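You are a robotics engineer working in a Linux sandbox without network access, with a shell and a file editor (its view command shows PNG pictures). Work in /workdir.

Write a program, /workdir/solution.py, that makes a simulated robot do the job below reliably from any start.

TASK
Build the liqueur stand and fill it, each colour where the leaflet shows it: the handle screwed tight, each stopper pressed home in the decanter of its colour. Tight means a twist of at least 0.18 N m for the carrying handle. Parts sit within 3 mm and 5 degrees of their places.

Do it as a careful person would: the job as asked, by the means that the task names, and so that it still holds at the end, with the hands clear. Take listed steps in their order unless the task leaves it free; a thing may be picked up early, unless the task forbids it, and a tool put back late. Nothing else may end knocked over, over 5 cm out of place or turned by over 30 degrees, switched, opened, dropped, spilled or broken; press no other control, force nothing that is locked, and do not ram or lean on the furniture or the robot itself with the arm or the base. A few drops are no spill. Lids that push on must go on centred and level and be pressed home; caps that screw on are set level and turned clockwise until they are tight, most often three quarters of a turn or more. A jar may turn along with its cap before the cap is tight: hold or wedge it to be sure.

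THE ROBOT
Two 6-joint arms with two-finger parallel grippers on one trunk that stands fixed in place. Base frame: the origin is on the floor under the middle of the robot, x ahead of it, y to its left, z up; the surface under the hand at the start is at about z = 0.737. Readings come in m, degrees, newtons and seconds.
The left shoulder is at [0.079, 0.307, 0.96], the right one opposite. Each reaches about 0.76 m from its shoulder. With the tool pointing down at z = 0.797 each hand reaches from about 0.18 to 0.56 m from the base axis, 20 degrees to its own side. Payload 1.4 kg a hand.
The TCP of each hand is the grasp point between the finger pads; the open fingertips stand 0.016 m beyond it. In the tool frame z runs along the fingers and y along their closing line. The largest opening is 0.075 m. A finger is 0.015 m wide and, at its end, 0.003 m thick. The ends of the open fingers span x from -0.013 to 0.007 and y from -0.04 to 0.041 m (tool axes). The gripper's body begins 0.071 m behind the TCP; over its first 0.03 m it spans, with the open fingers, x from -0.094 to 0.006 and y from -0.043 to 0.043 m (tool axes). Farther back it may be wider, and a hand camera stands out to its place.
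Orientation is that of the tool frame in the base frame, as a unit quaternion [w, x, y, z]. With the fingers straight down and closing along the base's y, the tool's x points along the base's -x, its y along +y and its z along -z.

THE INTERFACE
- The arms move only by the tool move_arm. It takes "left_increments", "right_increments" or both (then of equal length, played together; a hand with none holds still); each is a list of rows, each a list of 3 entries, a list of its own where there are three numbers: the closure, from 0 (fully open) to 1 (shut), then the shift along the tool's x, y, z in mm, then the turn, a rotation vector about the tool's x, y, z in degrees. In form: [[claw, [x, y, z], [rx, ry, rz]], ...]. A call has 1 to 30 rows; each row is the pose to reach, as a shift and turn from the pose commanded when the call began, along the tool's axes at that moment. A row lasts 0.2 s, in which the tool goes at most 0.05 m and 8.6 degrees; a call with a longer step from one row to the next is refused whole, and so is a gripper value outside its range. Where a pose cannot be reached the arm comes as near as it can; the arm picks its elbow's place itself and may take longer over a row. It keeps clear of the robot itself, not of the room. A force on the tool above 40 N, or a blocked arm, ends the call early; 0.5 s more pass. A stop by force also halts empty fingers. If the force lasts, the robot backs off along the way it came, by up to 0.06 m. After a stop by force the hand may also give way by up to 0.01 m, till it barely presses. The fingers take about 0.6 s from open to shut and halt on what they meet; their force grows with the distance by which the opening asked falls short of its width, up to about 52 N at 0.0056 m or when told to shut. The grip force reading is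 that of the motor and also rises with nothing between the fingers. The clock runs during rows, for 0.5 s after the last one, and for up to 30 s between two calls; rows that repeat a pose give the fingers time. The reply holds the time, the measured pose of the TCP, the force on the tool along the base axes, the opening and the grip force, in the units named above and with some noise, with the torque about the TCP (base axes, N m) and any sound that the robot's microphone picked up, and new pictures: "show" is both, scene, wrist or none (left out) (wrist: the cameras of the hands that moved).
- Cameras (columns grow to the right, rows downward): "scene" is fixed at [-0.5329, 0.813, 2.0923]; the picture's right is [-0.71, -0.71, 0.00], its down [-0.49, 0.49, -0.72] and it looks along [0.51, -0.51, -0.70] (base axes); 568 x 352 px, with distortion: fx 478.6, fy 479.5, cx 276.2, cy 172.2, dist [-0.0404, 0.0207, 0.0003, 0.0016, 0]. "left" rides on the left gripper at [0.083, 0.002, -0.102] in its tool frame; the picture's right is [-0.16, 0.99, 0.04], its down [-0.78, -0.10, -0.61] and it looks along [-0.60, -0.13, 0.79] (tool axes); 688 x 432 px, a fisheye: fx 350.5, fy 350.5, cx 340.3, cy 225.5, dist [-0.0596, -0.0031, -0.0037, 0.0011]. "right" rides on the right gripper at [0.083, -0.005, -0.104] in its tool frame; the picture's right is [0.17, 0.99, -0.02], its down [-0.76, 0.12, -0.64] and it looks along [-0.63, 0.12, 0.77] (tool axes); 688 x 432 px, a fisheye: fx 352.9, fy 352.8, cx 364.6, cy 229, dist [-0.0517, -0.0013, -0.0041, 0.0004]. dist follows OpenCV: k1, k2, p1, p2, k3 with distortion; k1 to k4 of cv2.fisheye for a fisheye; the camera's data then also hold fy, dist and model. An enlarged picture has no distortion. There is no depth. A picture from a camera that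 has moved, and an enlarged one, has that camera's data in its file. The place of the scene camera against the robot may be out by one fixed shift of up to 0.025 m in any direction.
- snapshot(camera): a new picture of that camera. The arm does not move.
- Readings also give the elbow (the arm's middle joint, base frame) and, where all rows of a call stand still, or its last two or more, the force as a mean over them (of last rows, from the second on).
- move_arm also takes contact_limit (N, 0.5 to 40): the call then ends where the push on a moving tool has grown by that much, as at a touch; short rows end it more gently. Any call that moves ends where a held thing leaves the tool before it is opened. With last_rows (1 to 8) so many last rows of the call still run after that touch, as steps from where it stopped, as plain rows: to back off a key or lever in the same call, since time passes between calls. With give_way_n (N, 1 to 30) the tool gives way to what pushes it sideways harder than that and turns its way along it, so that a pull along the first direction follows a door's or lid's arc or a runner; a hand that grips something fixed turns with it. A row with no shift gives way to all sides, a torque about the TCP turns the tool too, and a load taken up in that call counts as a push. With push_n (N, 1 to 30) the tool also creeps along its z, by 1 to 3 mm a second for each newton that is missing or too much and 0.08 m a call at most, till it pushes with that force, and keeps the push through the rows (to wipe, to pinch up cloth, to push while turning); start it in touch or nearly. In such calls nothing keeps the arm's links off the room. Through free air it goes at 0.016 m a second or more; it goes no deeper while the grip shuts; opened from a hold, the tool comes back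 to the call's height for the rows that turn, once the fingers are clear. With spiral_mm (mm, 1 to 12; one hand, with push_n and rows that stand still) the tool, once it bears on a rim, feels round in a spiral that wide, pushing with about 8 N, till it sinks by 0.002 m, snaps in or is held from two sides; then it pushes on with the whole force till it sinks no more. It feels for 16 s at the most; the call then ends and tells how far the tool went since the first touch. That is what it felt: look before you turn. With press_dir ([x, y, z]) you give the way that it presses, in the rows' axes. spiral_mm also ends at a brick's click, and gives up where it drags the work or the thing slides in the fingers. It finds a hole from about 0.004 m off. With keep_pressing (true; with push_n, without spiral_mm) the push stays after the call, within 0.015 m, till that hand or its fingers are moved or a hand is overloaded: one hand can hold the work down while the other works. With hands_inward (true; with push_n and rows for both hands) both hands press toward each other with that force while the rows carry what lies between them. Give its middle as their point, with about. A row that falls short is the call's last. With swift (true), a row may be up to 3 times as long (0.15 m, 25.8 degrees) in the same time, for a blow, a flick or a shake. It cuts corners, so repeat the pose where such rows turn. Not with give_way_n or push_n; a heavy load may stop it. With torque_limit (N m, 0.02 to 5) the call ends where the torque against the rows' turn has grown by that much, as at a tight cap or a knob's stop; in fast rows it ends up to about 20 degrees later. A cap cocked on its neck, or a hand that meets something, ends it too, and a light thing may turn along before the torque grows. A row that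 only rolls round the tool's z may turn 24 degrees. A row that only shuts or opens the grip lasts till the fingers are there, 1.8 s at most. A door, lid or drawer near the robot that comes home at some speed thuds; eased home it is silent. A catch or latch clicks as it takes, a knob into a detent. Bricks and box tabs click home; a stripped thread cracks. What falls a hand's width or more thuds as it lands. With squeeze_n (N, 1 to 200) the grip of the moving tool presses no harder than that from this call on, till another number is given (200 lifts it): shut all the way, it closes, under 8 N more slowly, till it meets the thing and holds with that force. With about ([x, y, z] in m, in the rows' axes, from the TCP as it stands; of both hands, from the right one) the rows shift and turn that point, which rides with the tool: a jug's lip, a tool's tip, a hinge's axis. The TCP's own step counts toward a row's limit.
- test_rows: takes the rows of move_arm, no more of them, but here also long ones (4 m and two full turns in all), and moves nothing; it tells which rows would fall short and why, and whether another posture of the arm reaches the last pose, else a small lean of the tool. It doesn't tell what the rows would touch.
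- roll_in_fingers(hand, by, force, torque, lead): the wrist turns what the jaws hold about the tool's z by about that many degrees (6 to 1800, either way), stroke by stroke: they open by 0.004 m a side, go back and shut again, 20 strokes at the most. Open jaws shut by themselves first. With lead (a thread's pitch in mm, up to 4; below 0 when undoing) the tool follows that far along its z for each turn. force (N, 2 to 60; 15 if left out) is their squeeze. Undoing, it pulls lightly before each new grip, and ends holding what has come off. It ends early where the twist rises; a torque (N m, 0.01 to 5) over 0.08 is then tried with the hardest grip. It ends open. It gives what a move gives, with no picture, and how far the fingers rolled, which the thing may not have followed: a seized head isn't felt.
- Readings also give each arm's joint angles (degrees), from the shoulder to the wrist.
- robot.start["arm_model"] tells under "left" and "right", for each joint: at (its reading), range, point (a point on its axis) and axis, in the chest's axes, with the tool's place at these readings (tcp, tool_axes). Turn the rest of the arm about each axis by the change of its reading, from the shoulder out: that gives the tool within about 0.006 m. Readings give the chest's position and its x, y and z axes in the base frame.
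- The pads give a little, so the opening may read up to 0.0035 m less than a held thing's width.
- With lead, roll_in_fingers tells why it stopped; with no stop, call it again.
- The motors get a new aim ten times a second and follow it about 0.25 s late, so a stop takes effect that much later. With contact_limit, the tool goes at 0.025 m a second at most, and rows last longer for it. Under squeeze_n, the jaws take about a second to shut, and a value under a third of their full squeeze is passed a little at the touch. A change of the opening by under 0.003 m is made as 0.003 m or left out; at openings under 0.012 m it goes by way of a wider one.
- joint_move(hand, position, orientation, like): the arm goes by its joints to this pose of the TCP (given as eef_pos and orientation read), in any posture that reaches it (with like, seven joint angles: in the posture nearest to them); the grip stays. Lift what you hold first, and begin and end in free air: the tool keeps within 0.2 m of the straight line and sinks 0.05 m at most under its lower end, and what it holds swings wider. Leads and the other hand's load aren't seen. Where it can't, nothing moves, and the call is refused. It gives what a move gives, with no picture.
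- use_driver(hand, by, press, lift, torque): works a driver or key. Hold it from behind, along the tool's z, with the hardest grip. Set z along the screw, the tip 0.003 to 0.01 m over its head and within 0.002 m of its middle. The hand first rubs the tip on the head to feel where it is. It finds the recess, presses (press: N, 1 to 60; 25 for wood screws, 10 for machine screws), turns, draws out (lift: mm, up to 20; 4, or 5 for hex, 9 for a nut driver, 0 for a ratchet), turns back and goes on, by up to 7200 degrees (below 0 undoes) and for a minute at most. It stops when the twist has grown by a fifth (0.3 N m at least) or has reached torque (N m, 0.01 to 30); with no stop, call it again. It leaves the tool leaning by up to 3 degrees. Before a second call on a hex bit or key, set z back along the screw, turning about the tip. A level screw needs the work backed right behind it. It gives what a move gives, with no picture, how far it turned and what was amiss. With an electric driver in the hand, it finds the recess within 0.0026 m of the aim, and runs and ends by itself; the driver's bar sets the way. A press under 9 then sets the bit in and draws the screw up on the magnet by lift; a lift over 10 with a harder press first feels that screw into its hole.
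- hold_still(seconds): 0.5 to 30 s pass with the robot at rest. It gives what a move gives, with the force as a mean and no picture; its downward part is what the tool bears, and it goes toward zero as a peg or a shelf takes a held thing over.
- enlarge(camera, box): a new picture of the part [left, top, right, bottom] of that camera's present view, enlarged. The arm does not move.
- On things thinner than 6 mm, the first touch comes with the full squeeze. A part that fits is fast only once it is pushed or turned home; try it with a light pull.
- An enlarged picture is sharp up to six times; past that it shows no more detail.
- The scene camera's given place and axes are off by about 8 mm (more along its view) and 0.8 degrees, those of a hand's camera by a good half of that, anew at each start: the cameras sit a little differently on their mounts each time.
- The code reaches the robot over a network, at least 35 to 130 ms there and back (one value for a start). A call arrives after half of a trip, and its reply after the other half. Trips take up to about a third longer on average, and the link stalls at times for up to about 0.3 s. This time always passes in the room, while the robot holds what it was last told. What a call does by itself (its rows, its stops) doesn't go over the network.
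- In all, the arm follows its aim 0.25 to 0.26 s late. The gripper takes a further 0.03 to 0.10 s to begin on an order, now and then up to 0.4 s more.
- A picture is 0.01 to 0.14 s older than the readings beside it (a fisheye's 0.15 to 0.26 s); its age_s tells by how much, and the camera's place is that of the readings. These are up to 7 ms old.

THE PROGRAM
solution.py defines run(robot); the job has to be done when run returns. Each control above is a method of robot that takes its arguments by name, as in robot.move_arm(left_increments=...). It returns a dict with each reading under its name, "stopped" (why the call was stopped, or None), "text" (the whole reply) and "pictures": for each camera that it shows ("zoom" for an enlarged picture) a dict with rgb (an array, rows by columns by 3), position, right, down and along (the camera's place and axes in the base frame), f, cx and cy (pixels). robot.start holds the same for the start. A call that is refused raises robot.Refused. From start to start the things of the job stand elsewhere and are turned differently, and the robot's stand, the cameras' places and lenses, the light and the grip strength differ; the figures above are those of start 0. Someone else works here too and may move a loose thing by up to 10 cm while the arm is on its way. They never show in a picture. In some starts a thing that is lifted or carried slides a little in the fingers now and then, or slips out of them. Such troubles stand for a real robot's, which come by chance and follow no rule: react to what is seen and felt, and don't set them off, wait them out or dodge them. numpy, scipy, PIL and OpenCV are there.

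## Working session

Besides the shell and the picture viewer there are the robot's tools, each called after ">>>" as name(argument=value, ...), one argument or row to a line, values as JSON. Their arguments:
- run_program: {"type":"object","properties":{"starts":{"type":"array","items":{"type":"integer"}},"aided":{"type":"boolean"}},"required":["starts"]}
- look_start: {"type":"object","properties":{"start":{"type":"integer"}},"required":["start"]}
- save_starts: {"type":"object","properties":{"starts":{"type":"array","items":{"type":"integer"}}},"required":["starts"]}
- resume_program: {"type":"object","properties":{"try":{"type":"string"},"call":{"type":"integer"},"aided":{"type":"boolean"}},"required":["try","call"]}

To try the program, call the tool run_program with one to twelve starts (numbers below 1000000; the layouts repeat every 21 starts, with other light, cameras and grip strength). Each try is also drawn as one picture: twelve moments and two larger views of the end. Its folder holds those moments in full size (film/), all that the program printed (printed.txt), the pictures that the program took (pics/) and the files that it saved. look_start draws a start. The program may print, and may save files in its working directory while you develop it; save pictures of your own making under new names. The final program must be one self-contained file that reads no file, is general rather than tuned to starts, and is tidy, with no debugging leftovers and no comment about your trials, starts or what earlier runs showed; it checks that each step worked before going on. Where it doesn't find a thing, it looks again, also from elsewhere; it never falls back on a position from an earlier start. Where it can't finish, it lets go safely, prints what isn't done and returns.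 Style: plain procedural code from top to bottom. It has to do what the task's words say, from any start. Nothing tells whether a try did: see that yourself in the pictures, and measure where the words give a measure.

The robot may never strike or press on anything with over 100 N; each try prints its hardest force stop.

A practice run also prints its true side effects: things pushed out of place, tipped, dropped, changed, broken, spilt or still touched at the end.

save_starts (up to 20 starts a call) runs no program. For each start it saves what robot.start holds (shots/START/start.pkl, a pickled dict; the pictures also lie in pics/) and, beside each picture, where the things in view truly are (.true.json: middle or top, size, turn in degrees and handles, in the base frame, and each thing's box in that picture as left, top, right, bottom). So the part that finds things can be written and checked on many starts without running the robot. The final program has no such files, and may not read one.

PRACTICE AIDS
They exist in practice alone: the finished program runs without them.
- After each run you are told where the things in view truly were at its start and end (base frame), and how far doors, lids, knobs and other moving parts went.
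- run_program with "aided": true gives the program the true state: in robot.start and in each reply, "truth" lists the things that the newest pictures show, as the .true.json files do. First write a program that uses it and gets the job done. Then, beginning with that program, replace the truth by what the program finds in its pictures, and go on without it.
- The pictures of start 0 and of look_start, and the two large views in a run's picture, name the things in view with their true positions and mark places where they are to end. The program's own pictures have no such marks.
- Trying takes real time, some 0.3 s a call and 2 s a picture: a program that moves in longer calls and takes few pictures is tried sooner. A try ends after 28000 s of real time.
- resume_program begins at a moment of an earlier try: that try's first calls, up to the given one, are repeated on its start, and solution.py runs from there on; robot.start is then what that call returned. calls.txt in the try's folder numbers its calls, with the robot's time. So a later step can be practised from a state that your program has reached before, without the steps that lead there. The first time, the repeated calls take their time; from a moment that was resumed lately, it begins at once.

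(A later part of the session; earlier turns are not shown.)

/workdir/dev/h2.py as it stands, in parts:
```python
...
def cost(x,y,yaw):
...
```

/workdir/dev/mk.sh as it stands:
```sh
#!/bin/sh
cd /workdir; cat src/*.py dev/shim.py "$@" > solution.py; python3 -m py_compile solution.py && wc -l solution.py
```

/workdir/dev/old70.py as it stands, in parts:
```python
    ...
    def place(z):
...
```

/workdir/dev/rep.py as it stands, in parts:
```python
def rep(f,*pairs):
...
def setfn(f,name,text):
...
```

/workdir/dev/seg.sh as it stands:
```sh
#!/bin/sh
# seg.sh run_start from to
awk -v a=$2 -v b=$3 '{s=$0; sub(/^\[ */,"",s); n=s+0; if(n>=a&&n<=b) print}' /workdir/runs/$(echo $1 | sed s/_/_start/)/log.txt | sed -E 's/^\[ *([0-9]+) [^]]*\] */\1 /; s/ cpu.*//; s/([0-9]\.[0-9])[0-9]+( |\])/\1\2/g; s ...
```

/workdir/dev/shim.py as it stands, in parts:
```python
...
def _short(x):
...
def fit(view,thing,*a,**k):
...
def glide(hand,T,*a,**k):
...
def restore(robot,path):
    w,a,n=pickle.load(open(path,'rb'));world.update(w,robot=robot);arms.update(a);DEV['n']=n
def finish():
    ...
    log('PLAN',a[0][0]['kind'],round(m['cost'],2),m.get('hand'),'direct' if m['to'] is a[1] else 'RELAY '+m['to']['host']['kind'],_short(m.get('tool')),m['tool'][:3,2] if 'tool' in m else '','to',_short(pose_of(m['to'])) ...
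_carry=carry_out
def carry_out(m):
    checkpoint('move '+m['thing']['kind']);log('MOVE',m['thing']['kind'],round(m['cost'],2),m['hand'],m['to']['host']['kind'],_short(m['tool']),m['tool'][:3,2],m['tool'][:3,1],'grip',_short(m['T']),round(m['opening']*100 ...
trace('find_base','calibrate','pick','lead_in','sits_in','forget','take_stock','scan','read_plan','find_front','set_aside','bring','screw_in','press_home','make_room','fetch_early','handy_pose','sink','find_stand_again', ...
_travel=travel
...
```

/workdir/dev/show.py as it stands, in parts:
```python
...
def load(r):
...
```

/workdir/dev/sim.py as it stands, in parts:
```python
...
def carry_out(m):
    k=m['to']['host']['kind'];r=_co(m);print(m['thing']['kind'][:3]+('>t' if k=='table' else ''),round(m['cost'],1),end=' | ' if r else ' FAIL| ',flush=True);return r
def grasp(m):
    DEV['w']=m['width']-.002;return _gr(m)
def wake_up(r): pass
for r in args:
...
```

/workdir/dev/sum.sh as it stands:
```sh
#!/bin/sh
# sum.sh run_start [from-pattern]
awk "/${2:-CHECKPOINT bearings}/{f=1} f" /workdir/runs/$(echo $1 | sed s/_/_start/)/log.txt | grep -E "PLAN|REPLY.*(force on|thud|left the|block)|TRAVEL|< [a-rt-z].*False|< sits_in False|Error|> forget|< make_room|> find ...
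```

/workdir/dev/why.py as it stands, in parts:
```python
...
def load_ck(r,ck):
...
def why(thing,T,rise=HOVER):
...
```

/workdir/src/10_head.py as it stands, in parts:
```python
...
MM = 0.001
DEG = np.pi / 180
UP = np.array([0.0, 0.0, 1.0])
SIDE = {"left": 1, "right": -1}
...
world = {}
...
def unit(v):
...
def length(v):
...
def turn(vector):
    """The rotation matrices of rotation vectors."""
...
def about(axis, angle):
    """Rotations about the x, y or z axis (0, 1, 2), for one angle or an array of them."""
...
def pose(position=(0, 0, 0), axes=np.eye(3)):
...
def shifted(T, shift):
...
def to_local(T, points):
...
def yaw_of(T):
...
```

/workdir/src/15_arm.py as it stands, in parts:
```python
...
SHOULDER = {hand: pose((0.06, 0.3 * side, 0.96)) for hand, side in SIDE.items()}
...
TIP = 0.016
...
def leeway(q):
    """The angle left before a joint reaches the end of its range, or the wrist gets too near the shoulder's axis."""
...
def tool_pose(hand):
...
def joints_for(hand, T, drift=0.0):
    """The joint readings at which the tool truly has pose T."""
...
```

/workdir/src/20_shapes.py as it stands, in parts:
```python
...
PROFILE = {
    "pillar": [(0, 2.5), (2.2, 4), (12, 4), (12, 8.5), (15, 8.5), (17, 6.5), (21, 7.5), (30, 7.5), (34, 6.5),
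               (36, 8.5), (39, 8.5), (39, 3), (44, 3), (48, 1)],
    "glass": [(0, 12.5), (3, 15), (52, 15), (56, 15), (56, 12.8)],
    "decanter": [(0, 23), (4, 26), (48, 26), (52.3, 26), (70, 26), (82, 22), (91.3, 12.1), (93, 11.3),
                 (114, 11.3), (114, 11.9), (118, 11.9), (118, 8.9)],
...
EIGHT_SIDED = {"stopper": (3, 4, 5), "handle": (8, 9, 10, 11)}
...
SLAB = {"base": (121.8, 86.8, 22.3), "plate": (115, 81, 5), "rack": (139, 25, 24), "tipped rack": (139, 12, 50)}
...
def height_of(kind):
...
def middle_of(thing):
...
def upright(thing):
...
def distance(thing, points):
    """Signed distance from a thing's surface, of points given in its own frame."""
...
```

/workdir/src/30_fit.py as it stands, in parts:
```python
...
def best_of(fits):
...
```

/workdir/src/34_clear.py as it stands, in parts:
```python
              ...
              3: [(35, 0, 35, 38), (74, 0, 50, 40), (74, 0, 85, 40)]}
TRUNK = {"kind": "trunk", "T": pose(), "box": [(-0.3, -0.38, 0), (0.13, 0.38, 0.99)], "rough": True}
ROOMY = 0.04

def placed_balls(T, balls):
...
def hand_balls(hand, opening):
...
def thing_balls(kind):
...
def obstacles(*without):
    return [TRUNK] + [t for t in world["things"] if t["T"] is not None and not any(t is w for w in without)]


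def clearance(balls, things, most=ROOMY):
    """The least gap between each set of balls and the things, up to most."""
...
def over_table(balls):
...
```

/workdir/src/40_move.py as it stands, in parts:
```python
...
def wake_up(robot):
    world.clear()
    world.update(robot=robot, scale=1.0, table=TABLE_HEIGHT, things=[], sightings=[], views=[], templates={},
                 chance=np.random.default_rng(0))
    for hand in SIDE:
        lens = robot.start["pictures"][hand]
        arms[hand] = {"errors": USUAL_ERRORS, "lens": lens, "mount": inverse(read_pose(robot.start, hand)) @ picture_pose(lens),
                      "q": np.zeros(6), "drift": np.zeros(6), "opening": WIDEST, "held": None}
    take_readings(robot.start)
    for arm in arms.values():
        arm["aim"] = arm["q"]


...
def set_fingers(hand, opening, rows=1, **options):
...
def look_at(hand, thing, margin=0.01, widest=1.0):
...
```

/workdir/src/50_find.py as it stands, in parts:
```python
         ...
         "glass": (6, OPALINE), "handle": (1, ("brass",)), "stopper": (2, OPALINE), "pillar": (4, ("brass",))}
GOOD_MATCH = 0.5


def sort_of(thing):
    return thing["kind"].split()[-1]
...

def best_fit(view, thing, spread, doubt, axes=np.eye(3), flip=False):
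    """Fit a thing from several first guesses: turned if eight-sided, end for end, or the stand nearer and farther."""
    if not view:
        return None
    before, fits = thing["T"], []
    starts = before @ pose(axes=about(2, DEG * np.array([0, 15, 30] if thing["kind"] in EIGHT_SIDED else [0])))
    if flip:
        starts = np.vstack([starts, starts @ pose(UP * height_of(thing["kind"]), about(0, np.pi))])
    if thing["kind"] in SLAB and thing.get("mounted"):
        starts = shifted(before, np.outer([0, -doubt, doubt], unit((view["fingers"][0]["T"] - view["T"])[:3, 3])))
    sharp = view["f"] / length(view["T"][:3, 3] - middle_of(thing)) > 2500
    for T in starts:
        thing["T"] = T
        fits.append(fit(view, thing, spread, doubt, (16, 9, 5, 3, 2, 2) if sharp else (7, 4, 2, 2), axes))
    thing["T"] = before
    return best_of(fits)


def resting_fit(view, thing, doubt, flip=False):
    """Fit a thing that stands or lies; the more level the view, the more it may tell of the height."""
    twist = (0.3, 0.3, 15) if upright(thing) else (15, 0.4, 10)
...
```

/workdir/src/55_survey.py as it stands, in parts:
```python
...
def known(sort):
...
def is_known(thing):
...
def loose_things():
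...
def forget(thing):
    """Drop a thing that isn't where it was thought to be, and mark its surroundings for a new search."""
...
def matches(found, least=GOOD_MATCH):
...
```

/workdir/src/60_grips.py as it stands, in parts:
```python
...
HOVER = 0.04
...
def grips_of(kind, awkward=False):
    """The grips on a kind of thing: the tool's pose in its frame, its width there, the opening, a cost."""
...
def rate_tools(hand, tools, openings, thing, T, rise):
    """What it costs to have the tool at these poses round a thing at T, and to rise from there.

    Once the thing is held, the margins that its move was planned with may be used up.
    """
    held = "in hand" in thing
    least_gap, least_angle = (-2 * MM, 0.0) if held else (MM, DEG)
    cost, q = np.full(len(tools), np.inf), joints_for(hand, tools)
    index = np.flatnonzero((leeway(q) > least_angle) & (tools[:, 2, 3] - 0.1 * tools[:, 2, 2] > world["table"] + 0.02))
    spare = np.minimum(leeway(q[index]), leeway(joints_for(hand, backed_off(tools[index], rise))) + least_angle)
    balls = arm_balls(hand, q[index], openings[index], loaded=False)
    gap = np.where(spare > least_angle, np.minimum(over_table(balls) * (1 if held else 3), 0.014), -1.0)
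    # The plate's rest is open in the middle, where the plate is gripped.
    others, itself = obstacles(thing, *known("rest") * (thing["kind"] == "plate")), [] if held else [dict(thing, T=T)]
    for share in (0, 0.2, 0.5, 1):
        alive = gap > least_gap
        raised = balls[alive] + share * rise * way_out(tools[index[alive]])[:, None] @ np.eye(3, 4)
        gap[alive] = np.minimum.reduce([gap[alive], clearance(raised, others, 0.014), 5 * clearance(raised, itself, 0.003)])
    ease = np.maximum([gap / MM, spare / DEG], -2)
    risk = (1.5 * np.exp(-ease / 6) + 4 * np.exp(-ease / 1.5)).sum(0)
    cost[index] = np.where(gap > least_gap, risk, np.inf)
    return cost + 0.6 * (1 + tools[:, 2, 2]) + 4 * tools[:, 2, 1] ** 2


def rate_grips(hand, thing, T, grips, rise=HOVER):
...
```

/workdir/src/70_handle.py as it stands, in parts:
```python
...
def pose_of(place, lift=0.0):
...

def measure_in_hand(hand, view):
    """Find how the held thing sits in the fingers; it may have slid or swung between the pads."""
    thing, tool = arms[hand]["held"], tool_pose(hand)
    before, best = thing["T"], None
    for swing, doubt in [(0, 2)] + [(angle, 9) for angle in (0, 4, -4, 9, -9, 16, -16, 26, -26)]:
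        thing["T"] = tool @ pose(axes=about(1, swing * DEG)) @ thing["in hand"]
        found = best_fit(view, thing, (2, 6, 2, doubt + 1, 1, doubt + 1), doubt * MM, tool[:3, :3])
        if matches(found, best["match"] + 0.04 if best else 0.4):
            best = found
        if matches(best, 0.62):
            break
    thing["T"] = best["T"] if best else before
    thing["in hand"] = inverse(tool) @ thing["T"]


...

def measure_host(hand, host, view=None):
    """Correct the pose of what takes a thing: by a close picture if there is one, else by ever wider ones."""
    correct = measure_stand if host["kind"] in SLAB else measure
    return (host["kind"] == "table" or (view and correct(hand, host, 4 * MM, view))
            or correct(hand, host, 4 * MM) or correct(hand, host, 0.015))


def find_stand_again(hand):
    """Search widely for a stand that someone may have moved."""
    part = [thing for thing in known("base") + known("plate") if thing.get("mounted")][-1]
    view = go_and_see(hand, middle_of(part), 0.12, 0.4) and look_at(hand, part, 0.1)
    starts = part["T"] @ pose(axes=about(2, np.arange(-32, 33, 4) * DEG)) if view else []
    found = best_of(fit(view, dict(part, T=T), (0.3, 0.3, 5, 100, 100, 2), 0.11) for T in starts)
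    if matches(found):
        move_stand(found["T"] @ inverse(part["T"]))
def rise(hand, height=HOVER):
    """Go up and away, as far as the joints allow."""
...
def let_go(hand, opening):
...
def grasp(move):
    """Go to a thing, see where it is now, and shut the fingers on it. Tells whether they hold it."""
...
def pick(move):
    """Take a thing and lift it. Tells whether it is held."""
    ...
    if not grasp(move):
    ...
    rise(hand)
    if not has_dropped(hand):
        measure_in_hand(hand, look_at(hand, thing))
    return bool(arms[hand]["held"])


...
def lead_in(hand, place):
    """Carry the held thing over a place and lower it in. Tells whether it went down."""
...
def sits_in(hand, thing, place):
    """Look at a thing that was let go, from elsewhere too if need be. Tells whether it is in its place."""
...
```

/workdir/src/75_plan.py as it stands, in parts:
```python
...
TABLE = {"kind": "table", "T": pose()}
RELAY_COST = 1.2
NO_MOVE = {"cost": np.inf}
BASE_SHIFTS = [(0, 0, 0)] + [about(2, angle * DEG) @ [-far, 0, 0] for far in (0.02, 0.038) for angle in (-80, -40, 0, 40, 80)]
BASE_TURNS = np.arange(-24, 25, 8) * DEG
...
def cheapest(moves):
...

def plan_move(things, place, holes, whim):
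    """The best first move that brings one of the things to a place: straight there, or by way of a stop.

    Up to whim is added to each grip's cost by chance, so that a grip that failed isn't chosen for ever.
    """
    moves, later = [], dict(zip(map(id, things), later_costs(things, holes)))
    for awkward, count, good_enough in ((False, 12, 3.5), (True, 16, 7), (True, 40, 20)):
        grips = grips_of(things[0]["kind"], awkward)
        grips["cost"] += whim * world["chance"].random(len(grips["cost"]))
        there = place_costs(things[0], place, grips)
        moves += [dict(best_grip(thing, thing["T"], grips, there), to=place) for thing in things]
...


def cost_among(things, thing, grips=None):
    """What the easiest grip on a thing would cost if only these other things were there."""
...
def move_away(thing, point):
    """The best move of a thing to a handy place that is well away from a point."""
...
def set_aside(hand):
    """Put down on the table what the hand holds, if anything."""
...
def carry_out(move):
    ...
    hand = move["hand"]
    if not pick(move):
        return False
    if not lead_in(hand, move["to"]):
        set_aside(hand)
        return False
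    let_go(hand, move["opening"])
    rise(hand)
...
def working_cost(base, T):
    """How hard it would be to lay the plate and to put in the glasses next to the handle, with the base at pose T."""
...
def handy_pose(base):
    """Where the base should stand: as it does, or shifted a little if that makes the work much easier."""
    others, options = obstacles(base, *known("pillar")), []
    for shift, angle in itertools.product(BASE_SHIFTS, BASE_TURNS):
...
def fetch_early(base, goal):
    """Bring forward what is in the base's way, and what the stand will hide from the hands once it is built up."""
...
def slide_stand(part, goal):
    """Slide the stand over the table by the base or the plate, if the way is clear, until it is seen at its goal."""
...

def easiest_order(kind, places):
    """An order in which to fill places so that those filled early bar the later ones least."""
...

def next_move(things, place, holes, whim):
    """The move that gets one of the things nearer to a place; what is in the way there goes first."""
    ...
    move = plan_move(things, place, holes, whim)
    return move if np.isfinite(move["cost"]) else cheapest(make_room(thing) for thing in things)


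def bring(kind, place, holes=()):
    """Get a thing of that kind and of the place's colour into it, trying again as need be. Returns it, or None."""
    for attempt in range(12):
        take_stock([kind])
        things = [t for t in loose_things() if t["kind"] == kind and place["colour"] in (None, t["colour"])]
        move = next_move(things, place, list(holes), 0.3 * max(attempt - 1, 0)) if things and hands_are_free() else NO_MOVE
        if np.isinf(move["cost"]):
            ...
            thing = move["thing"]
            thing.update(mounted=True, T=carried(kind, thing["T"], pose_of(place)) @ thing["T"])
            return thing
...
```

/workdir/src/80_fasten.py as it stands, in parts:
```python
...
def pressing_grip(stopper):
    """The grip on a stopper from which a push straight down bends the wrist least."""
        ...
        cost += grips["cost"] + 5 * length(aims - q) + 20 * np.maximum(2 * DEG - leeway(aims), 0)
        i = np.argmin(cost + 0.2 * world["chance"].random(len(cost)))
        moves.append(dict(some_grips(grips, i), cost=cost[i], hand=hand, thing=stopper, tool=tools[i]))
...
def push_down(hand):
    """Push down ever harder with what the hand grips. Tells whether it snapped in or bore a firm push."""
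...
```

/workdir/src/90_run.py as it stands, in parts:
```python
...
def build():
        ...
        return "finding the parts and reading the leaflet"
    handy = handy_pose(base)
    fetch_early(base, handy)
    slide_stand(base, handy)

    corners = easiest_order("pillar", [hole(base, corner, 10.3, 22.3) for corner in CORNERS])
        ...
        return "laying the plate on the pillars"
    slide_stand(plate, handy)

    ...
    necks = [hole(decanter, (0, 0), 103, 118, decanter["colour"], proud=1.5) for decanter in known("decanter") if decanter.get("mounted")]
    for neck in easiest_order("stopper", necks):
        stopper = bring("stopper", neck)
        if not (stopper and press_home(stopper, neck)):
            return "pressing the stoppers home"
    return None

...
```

```bash
cd /workdir/dev; cat > e3.py <<'EOF'
from rep import *
rep('34_clear.py','''TRUNK = {"kind": "trunk", "T": pose(), "box": [(-0.3, -0.38, 0), (0.13, 0.38, 0.99)], "rough": True}
''','''TRUNK = [{"kind": "trunk", "T": pose(), "box": [(-0.3, -wide, 0), (front, wide, top)], "rough": True}
         for front, wide, top in ((0.13, 0.38, 0.99), (0.17, 0.48, 0.86))]
''','return [TRUNK] + [','return TRUNK + [')
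rep('40_move.py','''sightings=[], views=[], templates={},
                 chance''','''sightings=[], views=[], templates={},
                 failures=[], chance''')
rep('60_grips.py','''    cost[index] = np.where(gap > least_gap, risk, np.inf)
''','''    cost[index] = np.where(gap > least_gap, risk, np.inf)
    for apart in (tools - tool for tried, tool in world["failures"] if tried == hand):
        cost += 1.5 * np.exp(-(length(apart[:, :2, 3]) / 0.04) ** 2 - (apart[:, :3, :3] ** 2).sum((1, 2)))
''','''    Once the thing is held, the margins that its move was planned with may be used up.
''','''    Once the thing is held, the margins that its move was planned with may be used up.
    Poses like those in which something has failed cost more.
''')
setfn('50_find.py','best_fit','''
def best_fit(view, thing, spread, doubt, axes=np.eye(3), flip=False):
    """Fit a thing from several first guesses: turned if eight-sided, end for end, or the stand nearer and farther."""
    if not view:
        return None
    before, fits = thing["T"], []
    starts = before @ pose(axes=about(2, DEG * np.array([0, 15, 30] if thing["kind"] in EIGHT_SIDED else [0])))
    if flip:
        starts = np.vstack([starts, starts @ pose(UP * height_of(thing["kind"]), about(0, np.pi))])
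    if thing["kind"] in SLAB and thing.get("mounted"):
        starts = shifted(before, np.outer([0, -doubt, doubt], unit((view["fingers"][0]["T"] - view["T"])[:3, 3])))
    sharp = view["f"] / length(view["T"][:3, 3] - middle_of(thing)) > 2500
    for reaches in SHARP_REACHES if sharp else SHARP_REACHES[-1:]:
        for T in starts[:0] if matches(best_of(fits), 0.62) else starts:
            thing["T"] = T
            found = fit(view, thing, spread, doubt, reaches, axes)
            fits.append(found and dict(found, match=found["match"] - 0.03 * (T[:3, 2] @ before[:3, 2] < 0)))
    thing["T"] = before
    return best_of(fits)
''')
rep('50_find.py','GOOD_MATCH = 0.5\n','''GOOD_MATCH = 0.5
# How far, in pixels, the steps of a fit seek for edges; in a sharp picture these series are tried in turn.
SHARP_REACHES = [(16, 9, 5, 3, 2, 2), (9, 5, 4, 3, 3, 2, 2, 2), (7, 4, 2, 2)]
''')
setfn('70_handle.py','measure_host','''
def measure_host(hand, host, view=None):
    """Correct the pose of what takes a thing: by a close picture if there is one, else by ever wider ones.

    A decanter that is hidden behind its stopper is placed by the plate.
    """
    correct = measure_stand if host["kind"] in SLAB else measure
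    if host["kind"] == "table" or (view and correct(hand, host, 4 * MM, view)) or correct(hand, host, 4 * MM):
        return True
    if host["kind"] == "decanter":
        host["T"] = pose_of(host["place"])
        return measure_host(hand, host["place"]["host"])
    return correct(hand, host, 0.015)
''')
rep('70_handle.py','def measure_in_hand(hand, view):','def measure_in_hand(hand, view, flip=False):','doubt * MM, tool[:3, :3])','doubt * MM, tool[:3, :3], flip)',
'''        measure_in_hand(hand, look_at(hand, thing))
''','''        measure_in_hand(hand, look_at(hand, thing), flip=thing["kind"] == "pillar" and not upright(thing))
''')
rep('75_plan.py','''def plan_move(things, place, holes, whim):
    """The best first move that brings one of the things to a place: straight there, or by way of a stop.

    Up to whim is added to each grip's cost by chance, so that a grip that failed isn't chosen for ever.
    """
''','''def plan_move(things, place, holes):
    """The best first move that brings one of the things to a place: straight there, or by way of a stop."""
''','''        grips["cost"] += whim * world["chance"].random(len(grips["cost"]))
''','','def next_move(things, place, holes, whim):','def next_move(things, place, holes):','plan_move(things, place, holes, whim)\n','plan_move(things, place, holes)\n',
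'for attempt in range(12):','for _ in range(12):','list(holes), 0.3 * max(attempt - 1, 0))','list(holes))',
'thing.update(mounted=True, T=','thing.update(mounted=True, place=place, T=',
'''    if not pick(move):
        return False
    if not lead_in(hand, move["to"]):
''','''    if not pick(move):
        world["failures"].append((hand, move["tool"]))
        return False
    if not lead_in(hand, move["to"]):
        world["failures"].append((hand, tool_pose(hand)))
''','''others, options = obstacles(base, *known("pillar")), []''','''others, options = [thing for thing in obstacles(*known("pillar")) if not thing.get("mounted")], []''',
'''def easiest_order(''','''def make_handy(part):
    """Slide the stand to where it is easy to work on; that place is chosen anew if someone has moved it."""
    base = known("base")[0]
    if length(base["T"][:3, 3] - base.get("left at", 0)) > 0.02:
        base["goal"] = handy_pose(base)
        fetch_early(base, base["goal"])
    slide_stand(part, base["goal"])
    base["left at"] = base["T"][:3, 3]


def easiest_order(''')
rep('90_run.py','''    handy = handy_pose(base)
    fetch_early(base, handy)
    slide_stand(base, handy)
''','''    make_handy(base)
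''','    slide_stand(base, handy)\n','    make_handy(base)\n','slide_stand(plate, handy)','make_handy(plate)',
'''    for neck in easiest_order("stopper", necks):
        stopper = bring("stopper", neck)
        if not (stopper and press_home(stopper, neck)):
            return "pressing the stoppers home"
    return None''','''    if not all(press_home(neck) for neck in easiest_order("stopper", necks)):
        return "pressing the stoppers home"
    return None''')
setfn('80_fasten.py','press_home','''
def press_home(neck):
    """Put its stopper into a decanter's neck, take it anew from above and press it home. Tells whether that worked."""
    stopper = None
    for _ in range(5):
        stopper = stopper if is_known(stopper) else bring("stopper", neck)
        move = pressing_grip(stopper) if stopper else NO_MOVE
        if np.isinf(move["cost"]):
            break
        if grasp(move):
            home = push_down(move["hand"])
            set_fingers(move["hand"], move["opening"], 2)
            rise(move["hand"])
            if sits_in(move["hand"], stopper, neck) and home:
                return True
        world["failures"].append((move["hand"], move["tool"]))
    return False
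''')
rep('80_fasten.py','i = np.argmin(cost + 0.2 * world["chance"].random(len(cost)))','i = np.argmin(cost)')
EOF
python3 e3.py; grep -n TRUNK ../src/*.py; ./mk.sh dev/x7.py; cat > t1.py <<'EOF'
from why import *
load_ck('027_163',246);world['failures']=[]
for t in world['things']: print(t['kind'],t.get('colour'),middle_of(t),t['T'][:3,2])
b=known('base')[0];print(b['T'][:3,3],yaw_of(b)/DEG,working_cost(b,b['T']));T=handy_pose(b);print(T[:3,3],yaw_of(T)/DEG,working_cost(b,T))
for t in known('stopper'): why(t,t['T']);print(cost_among(obstacles(t),t))
EOF
python3 t1.py
```

```text
../src/34_clear.py:15:TRUNK = [{"kind": "trunk", "T": pose(), "box": [(-0.3, -wide, 0), (front, wide, top)], "rough": True}
../src/34_clear.py:52:    return TRUNK + [t for t in world["things"] if t["T"] is not None and not any(t is w for w in without)]
2412 solution.py
base None [ 0.6   -0.022  0.775] [0. 0. 1.]
leaflet None [ 0.896 -0.04   0.886] [-0.001  0.004  1.   ]
glass blue [ 0.426 -0.275  0.767] [ 0.    -0.001  1.   ]
glass pink [ 0.753 -0.291  0.767] [-0.     0.001  1.   ]
glass pink [ 0.717 -0.129  0.767] [-0.  0.  1.]
glass blue [ 0.66  -0.255  0.767] [0.001 0.    1.   ]
stopper pink [ 0.428 -0.217  0.752] [-0.053  0.999  0.   ]
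pillar brass [ 0.538 -0.133  0.776] [0. 0. 1.]
decanter pink [ 0.515 -0.409  0.799] [ 0.002 -0.     1.   ]
glass blue [ 0.489 -0.258  0.766] [0.001 0.003 1.   ]
glass pink [ 0.493 -0.519  0.767] [0.001 0.001 1.   ]
handle brass [ 0.663 -0.428  0.753] [-0.618 -0.787  0.003]
plate wood [0.598 0.248 0.76 ] [ 0.003 -0.001  1.   ]
rack wood [0.405 0.205 0.75 ] [0.007 0.009 1.   ]
pillar brass [0.522 0.078 0.778] [0. 0. 1.]
pillar brass [0.661 0.088 0.777] [0. 0. 1.]
rest None [0.598 0.248 0.75 ] [0. 0. 1.]
pillar brass [ 0.678 -0.123  0.774] [0. 0. 1.]
decanter blue [ 0.44  -0.34   0.798] [0.005 0.003 1.   ]
glass pink [ 0.338 -0.207  0.753] [ 0.993  0.105 -0.049]
stopper blue [ 0.719 -0.002  0.751] [-0.723  0.691 -0.002]Traceback (most recent call last):
  File "/workdir/dev/t1.py", line 4, in <module>
    b=known('base')[0];print(b['T'][:3,3],yaw_of(b)/DEG,working_cost(b,b['T']));T=handy_pose(b);print(T[:3,3],yaw_of(T)/DEG,working_cost(b,T))
                                          ~~~~~~^^^
  File "/workdir/src/10_head.py", line 113, in yaw_of
    return np.arctan2(T[..., 1, 0], T[..., 0, 0])
                      ~^^^^^^^^^^^
KeyError: (Ellipsis, 1, 0)
```

```bash
cd /workdir/dev; sed -i 's/yaw_of(b)\/DEG/yaw_of(b["T"])\/DEG/; /^for t in world/d' t1.py; python3 t1.py; grep -E "have|CHECKPOINT bearings" ../runs/027_start163/log.txt | cut -c20-; ./seg.sh 027_163 101 106 | cut -c1-160
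```

```text
[ 0.6   -0.022  0.741] 94.40811750781864 3.5742784240561867
[ 0.562 -0.022  0.741] 78.40811750781864 2.047324679120222
left table ok 1318 reach 109 best leeway 47.9 rise 104 47.9 [trunk 11] [glass 1] [stopper* 44] free 57 cost 0.34388919261717876
right table ok 1300 reach 1085 best leeway 47.1 rise 1062 45.9 [glass 369] [decanter 34] [glass 140] [decanter 441] [glass 12] [stopper* 261] free 338 cost 0.147280451775151
0.39728045177515103
left table ok 1073 reach 0 best leeway -12.3 rise 0 -12.3  cost inf
right table ok 1059 reach 1 best leeway 12.9 rise 1 12.9 [base 1] [stopper* 1] free 0 cost inf
inf
   have base None [556.05 -75.7  772.25] up 0
   have leaflet None [895.96 -40.42 885.73] up 0
   have decanter blue [411.77 -84.43 798.65] up 0.83
   have glass blue [ 426.36 -274.68  766.63] up 0.82
   have glass pink [ 752.64 -291.26  767.23] up 0.83
   have glass pink [ 716.56 -129.25  767.1 ] up 0.83
   have glass blue [ 660.21 -254.65  766.94] up 0.81
   have stopper pink [ 428.38 -216.83  751.69] lying 0.84
   have stopper blue [719.27  -3.1  750.64] lying 0.78
   have pillar brass [419.79  10.15 762.9 ] up 0.78
   have decanter pink [ 514.97 -409.02  798.59] up 0.72
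   have glass blue [ 488.85 -257.88  766.33] up 0.85
   have glass pink [ 492.88 -518.82  766.71] up 0.85
   have handle brass [ 663.13 -428.14  753.45] lying 0.78
   have plate wood [597.93 247.94 760.28] up 0.94
   have rack wood [405.05 204.65 750.49] up 0.83
   have pillar brass [461.22 195.58 762.65] up 0.85
   have pillar brass [464.47 250.54 762.68] up 0.84
   have rest None [597.92 247.95 749.5 ] up 0
   have pillar brass [376.71  45.07 762.59] up 0.77
 CHECKPOINT bearings 76
101 sits_in decanter 0.79/409 d [0.4 -0.2 -0.2] [0.2 0.1 57.2] foot [440.1 -340.4 -0.2]
101 sits_in decanter 0.79/410 d [0.0 0.2 0.3] [0.2 0.1 57.2] foot [440.0 -340.4 -0.1]
101 < sits_in True
101 > take_stock ()
101 < take_stock True
101 < fetch_early None
101 > bring pillar dict (dict,dict,dict)
101 > take_stock (pillar)
101 < take_stock True
101 PLAN pillar 1.2 left direct [459.6 250.0 772.1] [0.6 0.0 -0.7] to [621.4 32.8 748.5]
101 CHECKPOINT move pillar 101
101 MOVE pillar 1.2 left base [459.6 250.0 772.1] [0.6 0.0 -0.7] [-0.1 0.9 -0.] grip [-4.8 0. 34.0] 28
101 > pick dict
103 > scan left [0.4 0.2 0.7] 0.16
105 measure stopper 0.28/127 d [-1.5 2.4 0.0] [-41.6 39.4 0.0] foot [732.6 -14.7 12.7]
105 measure stopper 0.23/130 d [9.9 -5.0 -1.9] [-41.4 39.5 -0.0] foot [744.0 -22.3 10.7]
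105 measure stopper 0.20/127 d [1.3 0.5 -0.2] [-37.9 42.8 0.2] foot [734.2 -17.9 12.3]
105 measure stopper 0.27/146 d [-1.6 3.4 -0.4] [41.4 -39.5 -0.2] foot [702.7 14.5 12.3]
105 measure stopper 0.22/142 d [23.0 -13.1 -4.3] [42.0 -38.9 -0.1] foot [727.2 -2.3 8.3]
105 measure stopper 0.24/126 d [46.6 -27.8 -2.3] [36.6 -44.0 -0.0] foot [752.7 -15.1 10.3]
105 > forget stopperblue
105 < forget None
105 < scan None
106 measure pillar 0.87/381 d [1.1 0.7 0.0] [-0.0 -0.0 57.3] foot [465.5 251.3 0.0]
```

```bash
cd /workdir/dev; cat > t1.py <<'EOF'
from why import *
import json
rs=[]
for s in range(21):
    tr=json.load(open(glob.glob(f'/workdir/shots/{s}/pics/*scene*.true.json')[0]))
    tr=tr if isinstance(tr,list) else tr.get('things',tr)
    for t in tr:
        c=np.array(t['centre']);r=min(length(c[:2]-SHOULDER[h][:2,3]) for h in SIDE);rs.append((round(r,3),s,t['name'].split()[-1],c.round(3)))
rs.sort(key=lambda x:-x[0]);print(len(rs))
for x in rs[:22]: print(x)
load_ck('027_163',76);world['failures']=[]
h='right';rng=np.random.default_rng(0)
for roll in (0,15,30,45,60,90,110):
  for op in (0.0,0.035):
    n=6000;r=rng.uniform(.66,.79,n);tilt=rng.uniform(35,90,n)*DEG;z=rng.uniform(.003,.016,n)
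    T=pose(np.stack([.06+r,-.3+0*r,world['table']+z],1),about(2,rng.uniform(-.3,.3,n))@about(1,np.pi-tilt)@about(2,roll*DEG))@pose((0,0,-TIP))
    q=joints_for(h,T);ok=(leeway(q)>DEG)&(over_table(placed_balls(T,hand_balls(h,op)))>.0005)
    i=np.argmax(r*ok);print(roll,op,ok.any(),round(r[i],3),round(tilt[i]/DEG),round(z[i]*1000))
EOF
python3 t1.py
```

```text
336
(np.float64(0.759), 8, 'decanter', array([ 0.791, -0.503,  0.806]))
(np.float64(0.724), 4, 'glass', array([0.727, 0.018, 0.772]))
(np.float64(0.701), 20, 'decanter', array([ 0.757, -0.23 ,  0.794]))
(np.float64(0.698), 15, 'glass', array([ 0.756, -0.359,  0.767]))
(np.float64(0.695), 17, 'decanter', array([ 0.747, -0.408,  0.788]))
(np.float64(0.693), 4, 'handle', array([ 0.752, -0.265,  0.76 ]))
(np.float64(0.693), 15, 'decanter', array([ 0.732, -0.132,  0.797]))
(np.float64(0.687), 1, 'glass', array([ 0.74 , -0.205,  0.769]))
(np.float64(0.686), 6, 'decanter', array([ 0.689, -0.025,  0.798]))
(np.float64(0.683), 16, 'glass', array([ 0.743, -0.289,  0.767]))
(np.float64(0.68), 7, 'glass', array([ 0.729, -0.424,  0.774]))
(np.float64(0.679), 20, 'glass', array([ 0.724, -0.441,  0.765]))
(np.float64(0.678), 19, 'glass', array([ 0.728, -0.414,  0.773]))
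(np.float64(0.677), 11, 'glass', array([ 0.686, -0.041,  0.765]))
(np.float64(0.674), 4, 'glass', array([ 0.703, -0.501,  0.772]))
(np.float64(0.671), 12, 'decanter', array([ 0.721, -0.185,  0.805]))
(np.float64(0.67), 16, 'glass', array([ 0.707, -0.127,  0.767]))
(np.float64(0.668), 10, 'glass', array([ 0.66 , -0.594,  0.764]))
(np.float64(0.663), 9, 'decanter', array([ 0.679, -0.537,  0.797]))
(np.float64(0.66), 11, 'glass', array([0.654, 0.013, 0.765]))
(np.float64(0.66), 12, 'handle', array([ 0.679, -0.072,  0.762]))
(np.float64(0.655), 5, 'pillar', array([0.714, 0.262, 0.766]))
0 0.0 True 0.708 52 14
0 0.035 True 0.708 53 13
15 0.0 True 0.714 54 15
15 0.035 True 0.708 53 13
30 0.0 True 0.718 55 12
30 0.035 True 0.721 55 14
45 0.0 True 0.733 60 14
45 0.035 True 0.734 61 16
60 0.0 True 0.75 65 13
60 0.035 True 0.721 52 16
90 0.0 True 0.76 66 13
90 0.035 True 0.734 52 16
110 0.0 True 0.739 51 12
110 0.035 True 0.727 48 16
```

```bash
cd /workdir/dev; cat > e3.py <<'EOF'
from rep import *
setfn('75_plan.py','make_room','''
def shove_along(thing, way, count=8000):
    """The best push of a lying thing along a way with shut fingers; the handier it lies then, the cheaper."""
    path = shifted(thing["T"], np.outer([0.4, 0.7, 1], way * SHOVE))
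    if clearance(placed_balls(path, thing_balls(thing["kind"])), obstacles(thing)).min() < 5 * MM:
        return NO_MOVE
    behind = middle_of(thing) - np.outer(np.arange(0, 0.1, MM), way)
    behind = behind[np.argmax(distance(thing, to_local(thing["T"], behind)) > 0.014)]
    yaw, pitch, roll = world["chance"].uniform((-1.2, 1.9, -1.7), (1.2, 3.2, 1.7), (count, 3)).T
    tools = pose(behind, about(2, yaw) @ about(1, pitch) @ about(2, roll)) @ pose((0, 0, 3 * MM - TIP))
    push, moves = way * (SHOVE + 0.008), []
    for hand in SIDE:
        cost = sum(rate_tools(hand, shifted(tools, step), np.zeros(count), thing, shifted(thing["T"], step), HOVER)
                   for step in (0 * push, push / 2, push)) / 3
        moves.append({"cost": cost.min(), "hand": hand, "thing": thing, "tool": tools[cost.argmin()], "push": push})
    move, shoved = cheapest(moves), dict(thing, T=path[-1])
    if np.isfinite(move["cost"]):
        move["cost"] += min(cost_among(obstacles(thing), shoved, grips_of(thing["kind"], awkward=True)), 5)
        move["cost"] += 150 * max(min(length((middle_of(shoved) - SHOULDER[hand][:3, 3])[:2]) for hand in SIDE) - 0.64, 0)
    return dict(move, width=0.0, opening=0.0)


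def make_room(thing):
    """A move that frees a thing which the hands can't grip: a loose neighbour is taken away, or it is shoved."""
    others, move = [t for t in loose_things() if t is not thing and t["kind"] in PROFILE], NO_MOVE
    others.sort(key=lambda t: length(middle_of(t) - middle_of(thing)))
    for count in range(min(len(others), 5) + 1):
        if np.isfinite(cost_among(obstacles(*others[:count]), thing)):
            move = move_away(others[count - 1], middle_of(thing)) if count else NO_MOVE
            break
    if np.isfinite(move["cost"]) or upright(thing):
        return move
    return cheapest(shove_along(thing, way) for way in about(2, np.arange(0, 360, 15) * DEG)[:, 0])
''')
rep('75_plan.py','RELAY_COST = 1.2\n','RELAY_COST = 1.2\nSHOVE = 0.05\n')
setfn('75_plan.py','carry_out','''
def shove(move):
    """Push a thing along with shut fingers; where it ends up has to be seen."""
    glide(move["hand"], shifted(tool_pose(move["hand"]), move["push"]), 0.1)
    rise(move["hand"])
    forget(move["thing"])


def carry_out(move):
    """Shove a thing, or pick it up and put it into a place. Tells whether it is seen to sit there."""
    hand = move["hand"]
    if not (grasp if "push" in move else pick)(move):
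        world["failures"].append((hand, move["tool"]))
    elif "push" in move:
        shove(move)
    elif lead_in(hand, move["to"]):
        let_go(hand, move["opening"])
        rise(hand)
        return sits_in(hand, move["thing"], move["to"])
    else:
        world["failures"].append((hand, tool_pose(hand)))
        set_aside(hand)
    return False
''')
rep('/workdir/dev/shim.py',"m['to']['host']['kind'],_short(m['tool']),m['tool'][:3,2],m['tool'][:3,1],'grip',_short(m['T'])","m['to']['host']['kind'] if 'to' in m else f\"SHOVE {m['push']*1000}\",_short(m['tool']),m['tool'][:3,2],m['tool'][:3,1],'grip',_short(m.get('T'))",
"world.update(w,robot=robot);","world.update({'failures':[]}|w,robot=robot);")
rep('/workdir/dev/sim.py',"k=m['to']['host']['kind'];","k=m['to']['host']['kind'] if 'to' in m else '';","def wake_up(r)","def shove(m): m['thing']['T']=shifted(m['thing']['T'],m['push']*.85);print('SHOVE',m['hand'],m['push']*1000,m['tool'][:3,2],m['tool'][:3,1],end=' ');rise(m['hand'])\ndef wake_up(r)")
EOF
python3 e3.py; sed -i 's/"PLAN|REPLY/"PLAN|SHOVE|REPLY/' sum.sh; ./mk.sh dev/x7.py; OMP_NUM_THREADS=1 python3 sim.py 027_163 & OMP_NUM_THREADS=1 python3 sim.py 027_166; wait
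```

```text
2446 solution.py
027_166 pil 1.4 | pil 1.2 | pil 0.8 | pil>t 5.0 | pil 2.6 | pla>t 2.7 | pla 1.1 |   LIMIT -2.2 ['build', 'bring', 'carry_out', 'carry_out', 'carry_out', 'pick', 'grasp', 'grasp', 'travel', 'travel', '<genexpr>']
han 3.9 | gla 1.8 | gla 1.3 | gla 1.4 | gla 1.0 | gla 1.0 | gla 0.9 | dec 1.1 | dec 0.6 | sto 1.9 | sto>t 5.8 | sto 1.6 | The stand is built and filled.
clock 745 cpu 18 /tmp/sim8302
027_163 dec>t 0.3 | pil 1.3 | pil 1.1 | pil 0.9 | pil 0.8 | pla 1.2 | SLID [527. -52.] 116 | han 1.9 | gla>t 3.0 | gla 1.5 | gla 1.4 | gla 1.5 | gla 0.8 | gla 0.9 | gla 1.2 | dec 0.6 | dec 0.6 | sto>t 10.1 | sto 1.5 | sto 1.5 | The stand is built and filled.
clock 753 cpu 45 /tmp/sim8301
```

```bash
cd /workdir/dev; python3 -c "
from rep import *
rep('75_plan.py','later > cost_among','later >= cost_among')"; ./mk.sh dev/x7.py; OMP_NUM_THREADS=1 python3 sim.py 027_163
```

```text
2446 solution.py
027_163 dec>t 0.3 | pil 1.3 | pil 1.1 | pil 0.9 | pil 0.8 | pla 1.2 | SLID [527. -52.] 116 | han 1.9 | gla>t 3.0 | gla 1.5 | gla 1.4 | gla 1.5 | gla 0.8 | gla 0.9 | gla 1.2 | dec 0.6 | dec 0.6 | sto>t 10.1 | sto 1.5 | sto 1.5 | The stand is built and filled.
clock 753 cpu 42 /tmp/sim8429
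```

```bash
cd /workdir/dev; cat > t1.py <<'EOF'
from why import *
load_ck('027_163',76);world['failures']=[]
t=known('stopper')[1];print(middle_of(t));t0=time.time()
print(cost_among(obstacles(t),t),time.time()-t0)
for way in about(2, np.arange(0, 360, 15) * DEG)[:, 0]:
    m=shove_along(t,way)
    if np.isfinite(m['cost']): print(way,m['cost'],m['hand'],m['tool'][:3,2],m['tool'][:3,1])
print(time.time()-t0)
m=move_away(t,known('base')[0]['T'][:3,3]);print(m['cost'])
EOF
python3 t1.py
```

```text
[ 0.719 -0.003  0.751]
8.687974963570205 3.02597975730896
[ 0.5   -0.866  0.   ] 23.134327015926658 right [ 0.746  0.084 -0.66 ] [0.65 0.12 0.75]
[-0.5    0.866  0.   ] 15.840923210740048 right [ 0.671  0.48  -0.565] [-0.719  0.235 -0.654]
[0.5   0.866 0.   ] 24.80029421779711 left [ 0.613 -0.453 -0.648] [ 0.533 -0.368  0.762]
7.141007900238037
inf
```

```bash
cd /workdir/dev; cat > e3.py <<'EOF'
from rep import *
setfn('75_plan.py','make_room','''
def make_room(thing):
    """A move that frees a thing which is hard to grip: a loose neighbour is taken away, or else it is shoved."""
    others = [t for t in loose_things() if t is not thing and t["kind"] in PROFILE]
    others.sort(key=lambda t: length(middle_of(t) - middle_of(thing)))
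    present = cost_among(obstacles(), thing)
    if present < 5:
        return NO_MOVE
    for count, other in enumerate(others[:5], 1):
        if cost_among(obstacles(*others[:count]), thing) < min(present - 3, 7):
            move = move_away(other, middle_of(thing))
            if np.isfinite(move["cost"]):
                return move
    return cheapest(shove_along(thing, way) for way in about(2, np.arange(0, 360, 15) * DEG)[:, 0] if not upright(thing))
''')
rep('75_plan.py','''    return move if np.isfinite(move["cost"]) else cheapest(make_room(thing) for thing in things)
''','''    freeing = cheapest(make_room(thing) for thing in things if move["cost"] > 10)
    return freeing if np.isfinite(freeing["cost"]) else move
''')
EOF
python3 e3.py; ./mk.sh dev/x7.py; OMP_NUM_THREADS=1 python3 sim.py 027_163
```

```text
2449 solution.py
027_163 dec>t 0.3 | pil 1.3 | pil 1.1 | pil 0.9 | pil 0.8 | pla 1.2 | SLID [527. -52.] 116 | han 1.9 | gla>t 3.0 | gla 1.5 | gla 1.4 | gla 1.5 | gla 0.8 | gla 0.9 | gla 1.2 | dec 0.6 | dec 0.6 | sto>t 10.1 | sto 1.5 | sto 1.5 | The stand is built and filled.
clock 759 cpu 54 /tmp/sim8469
```

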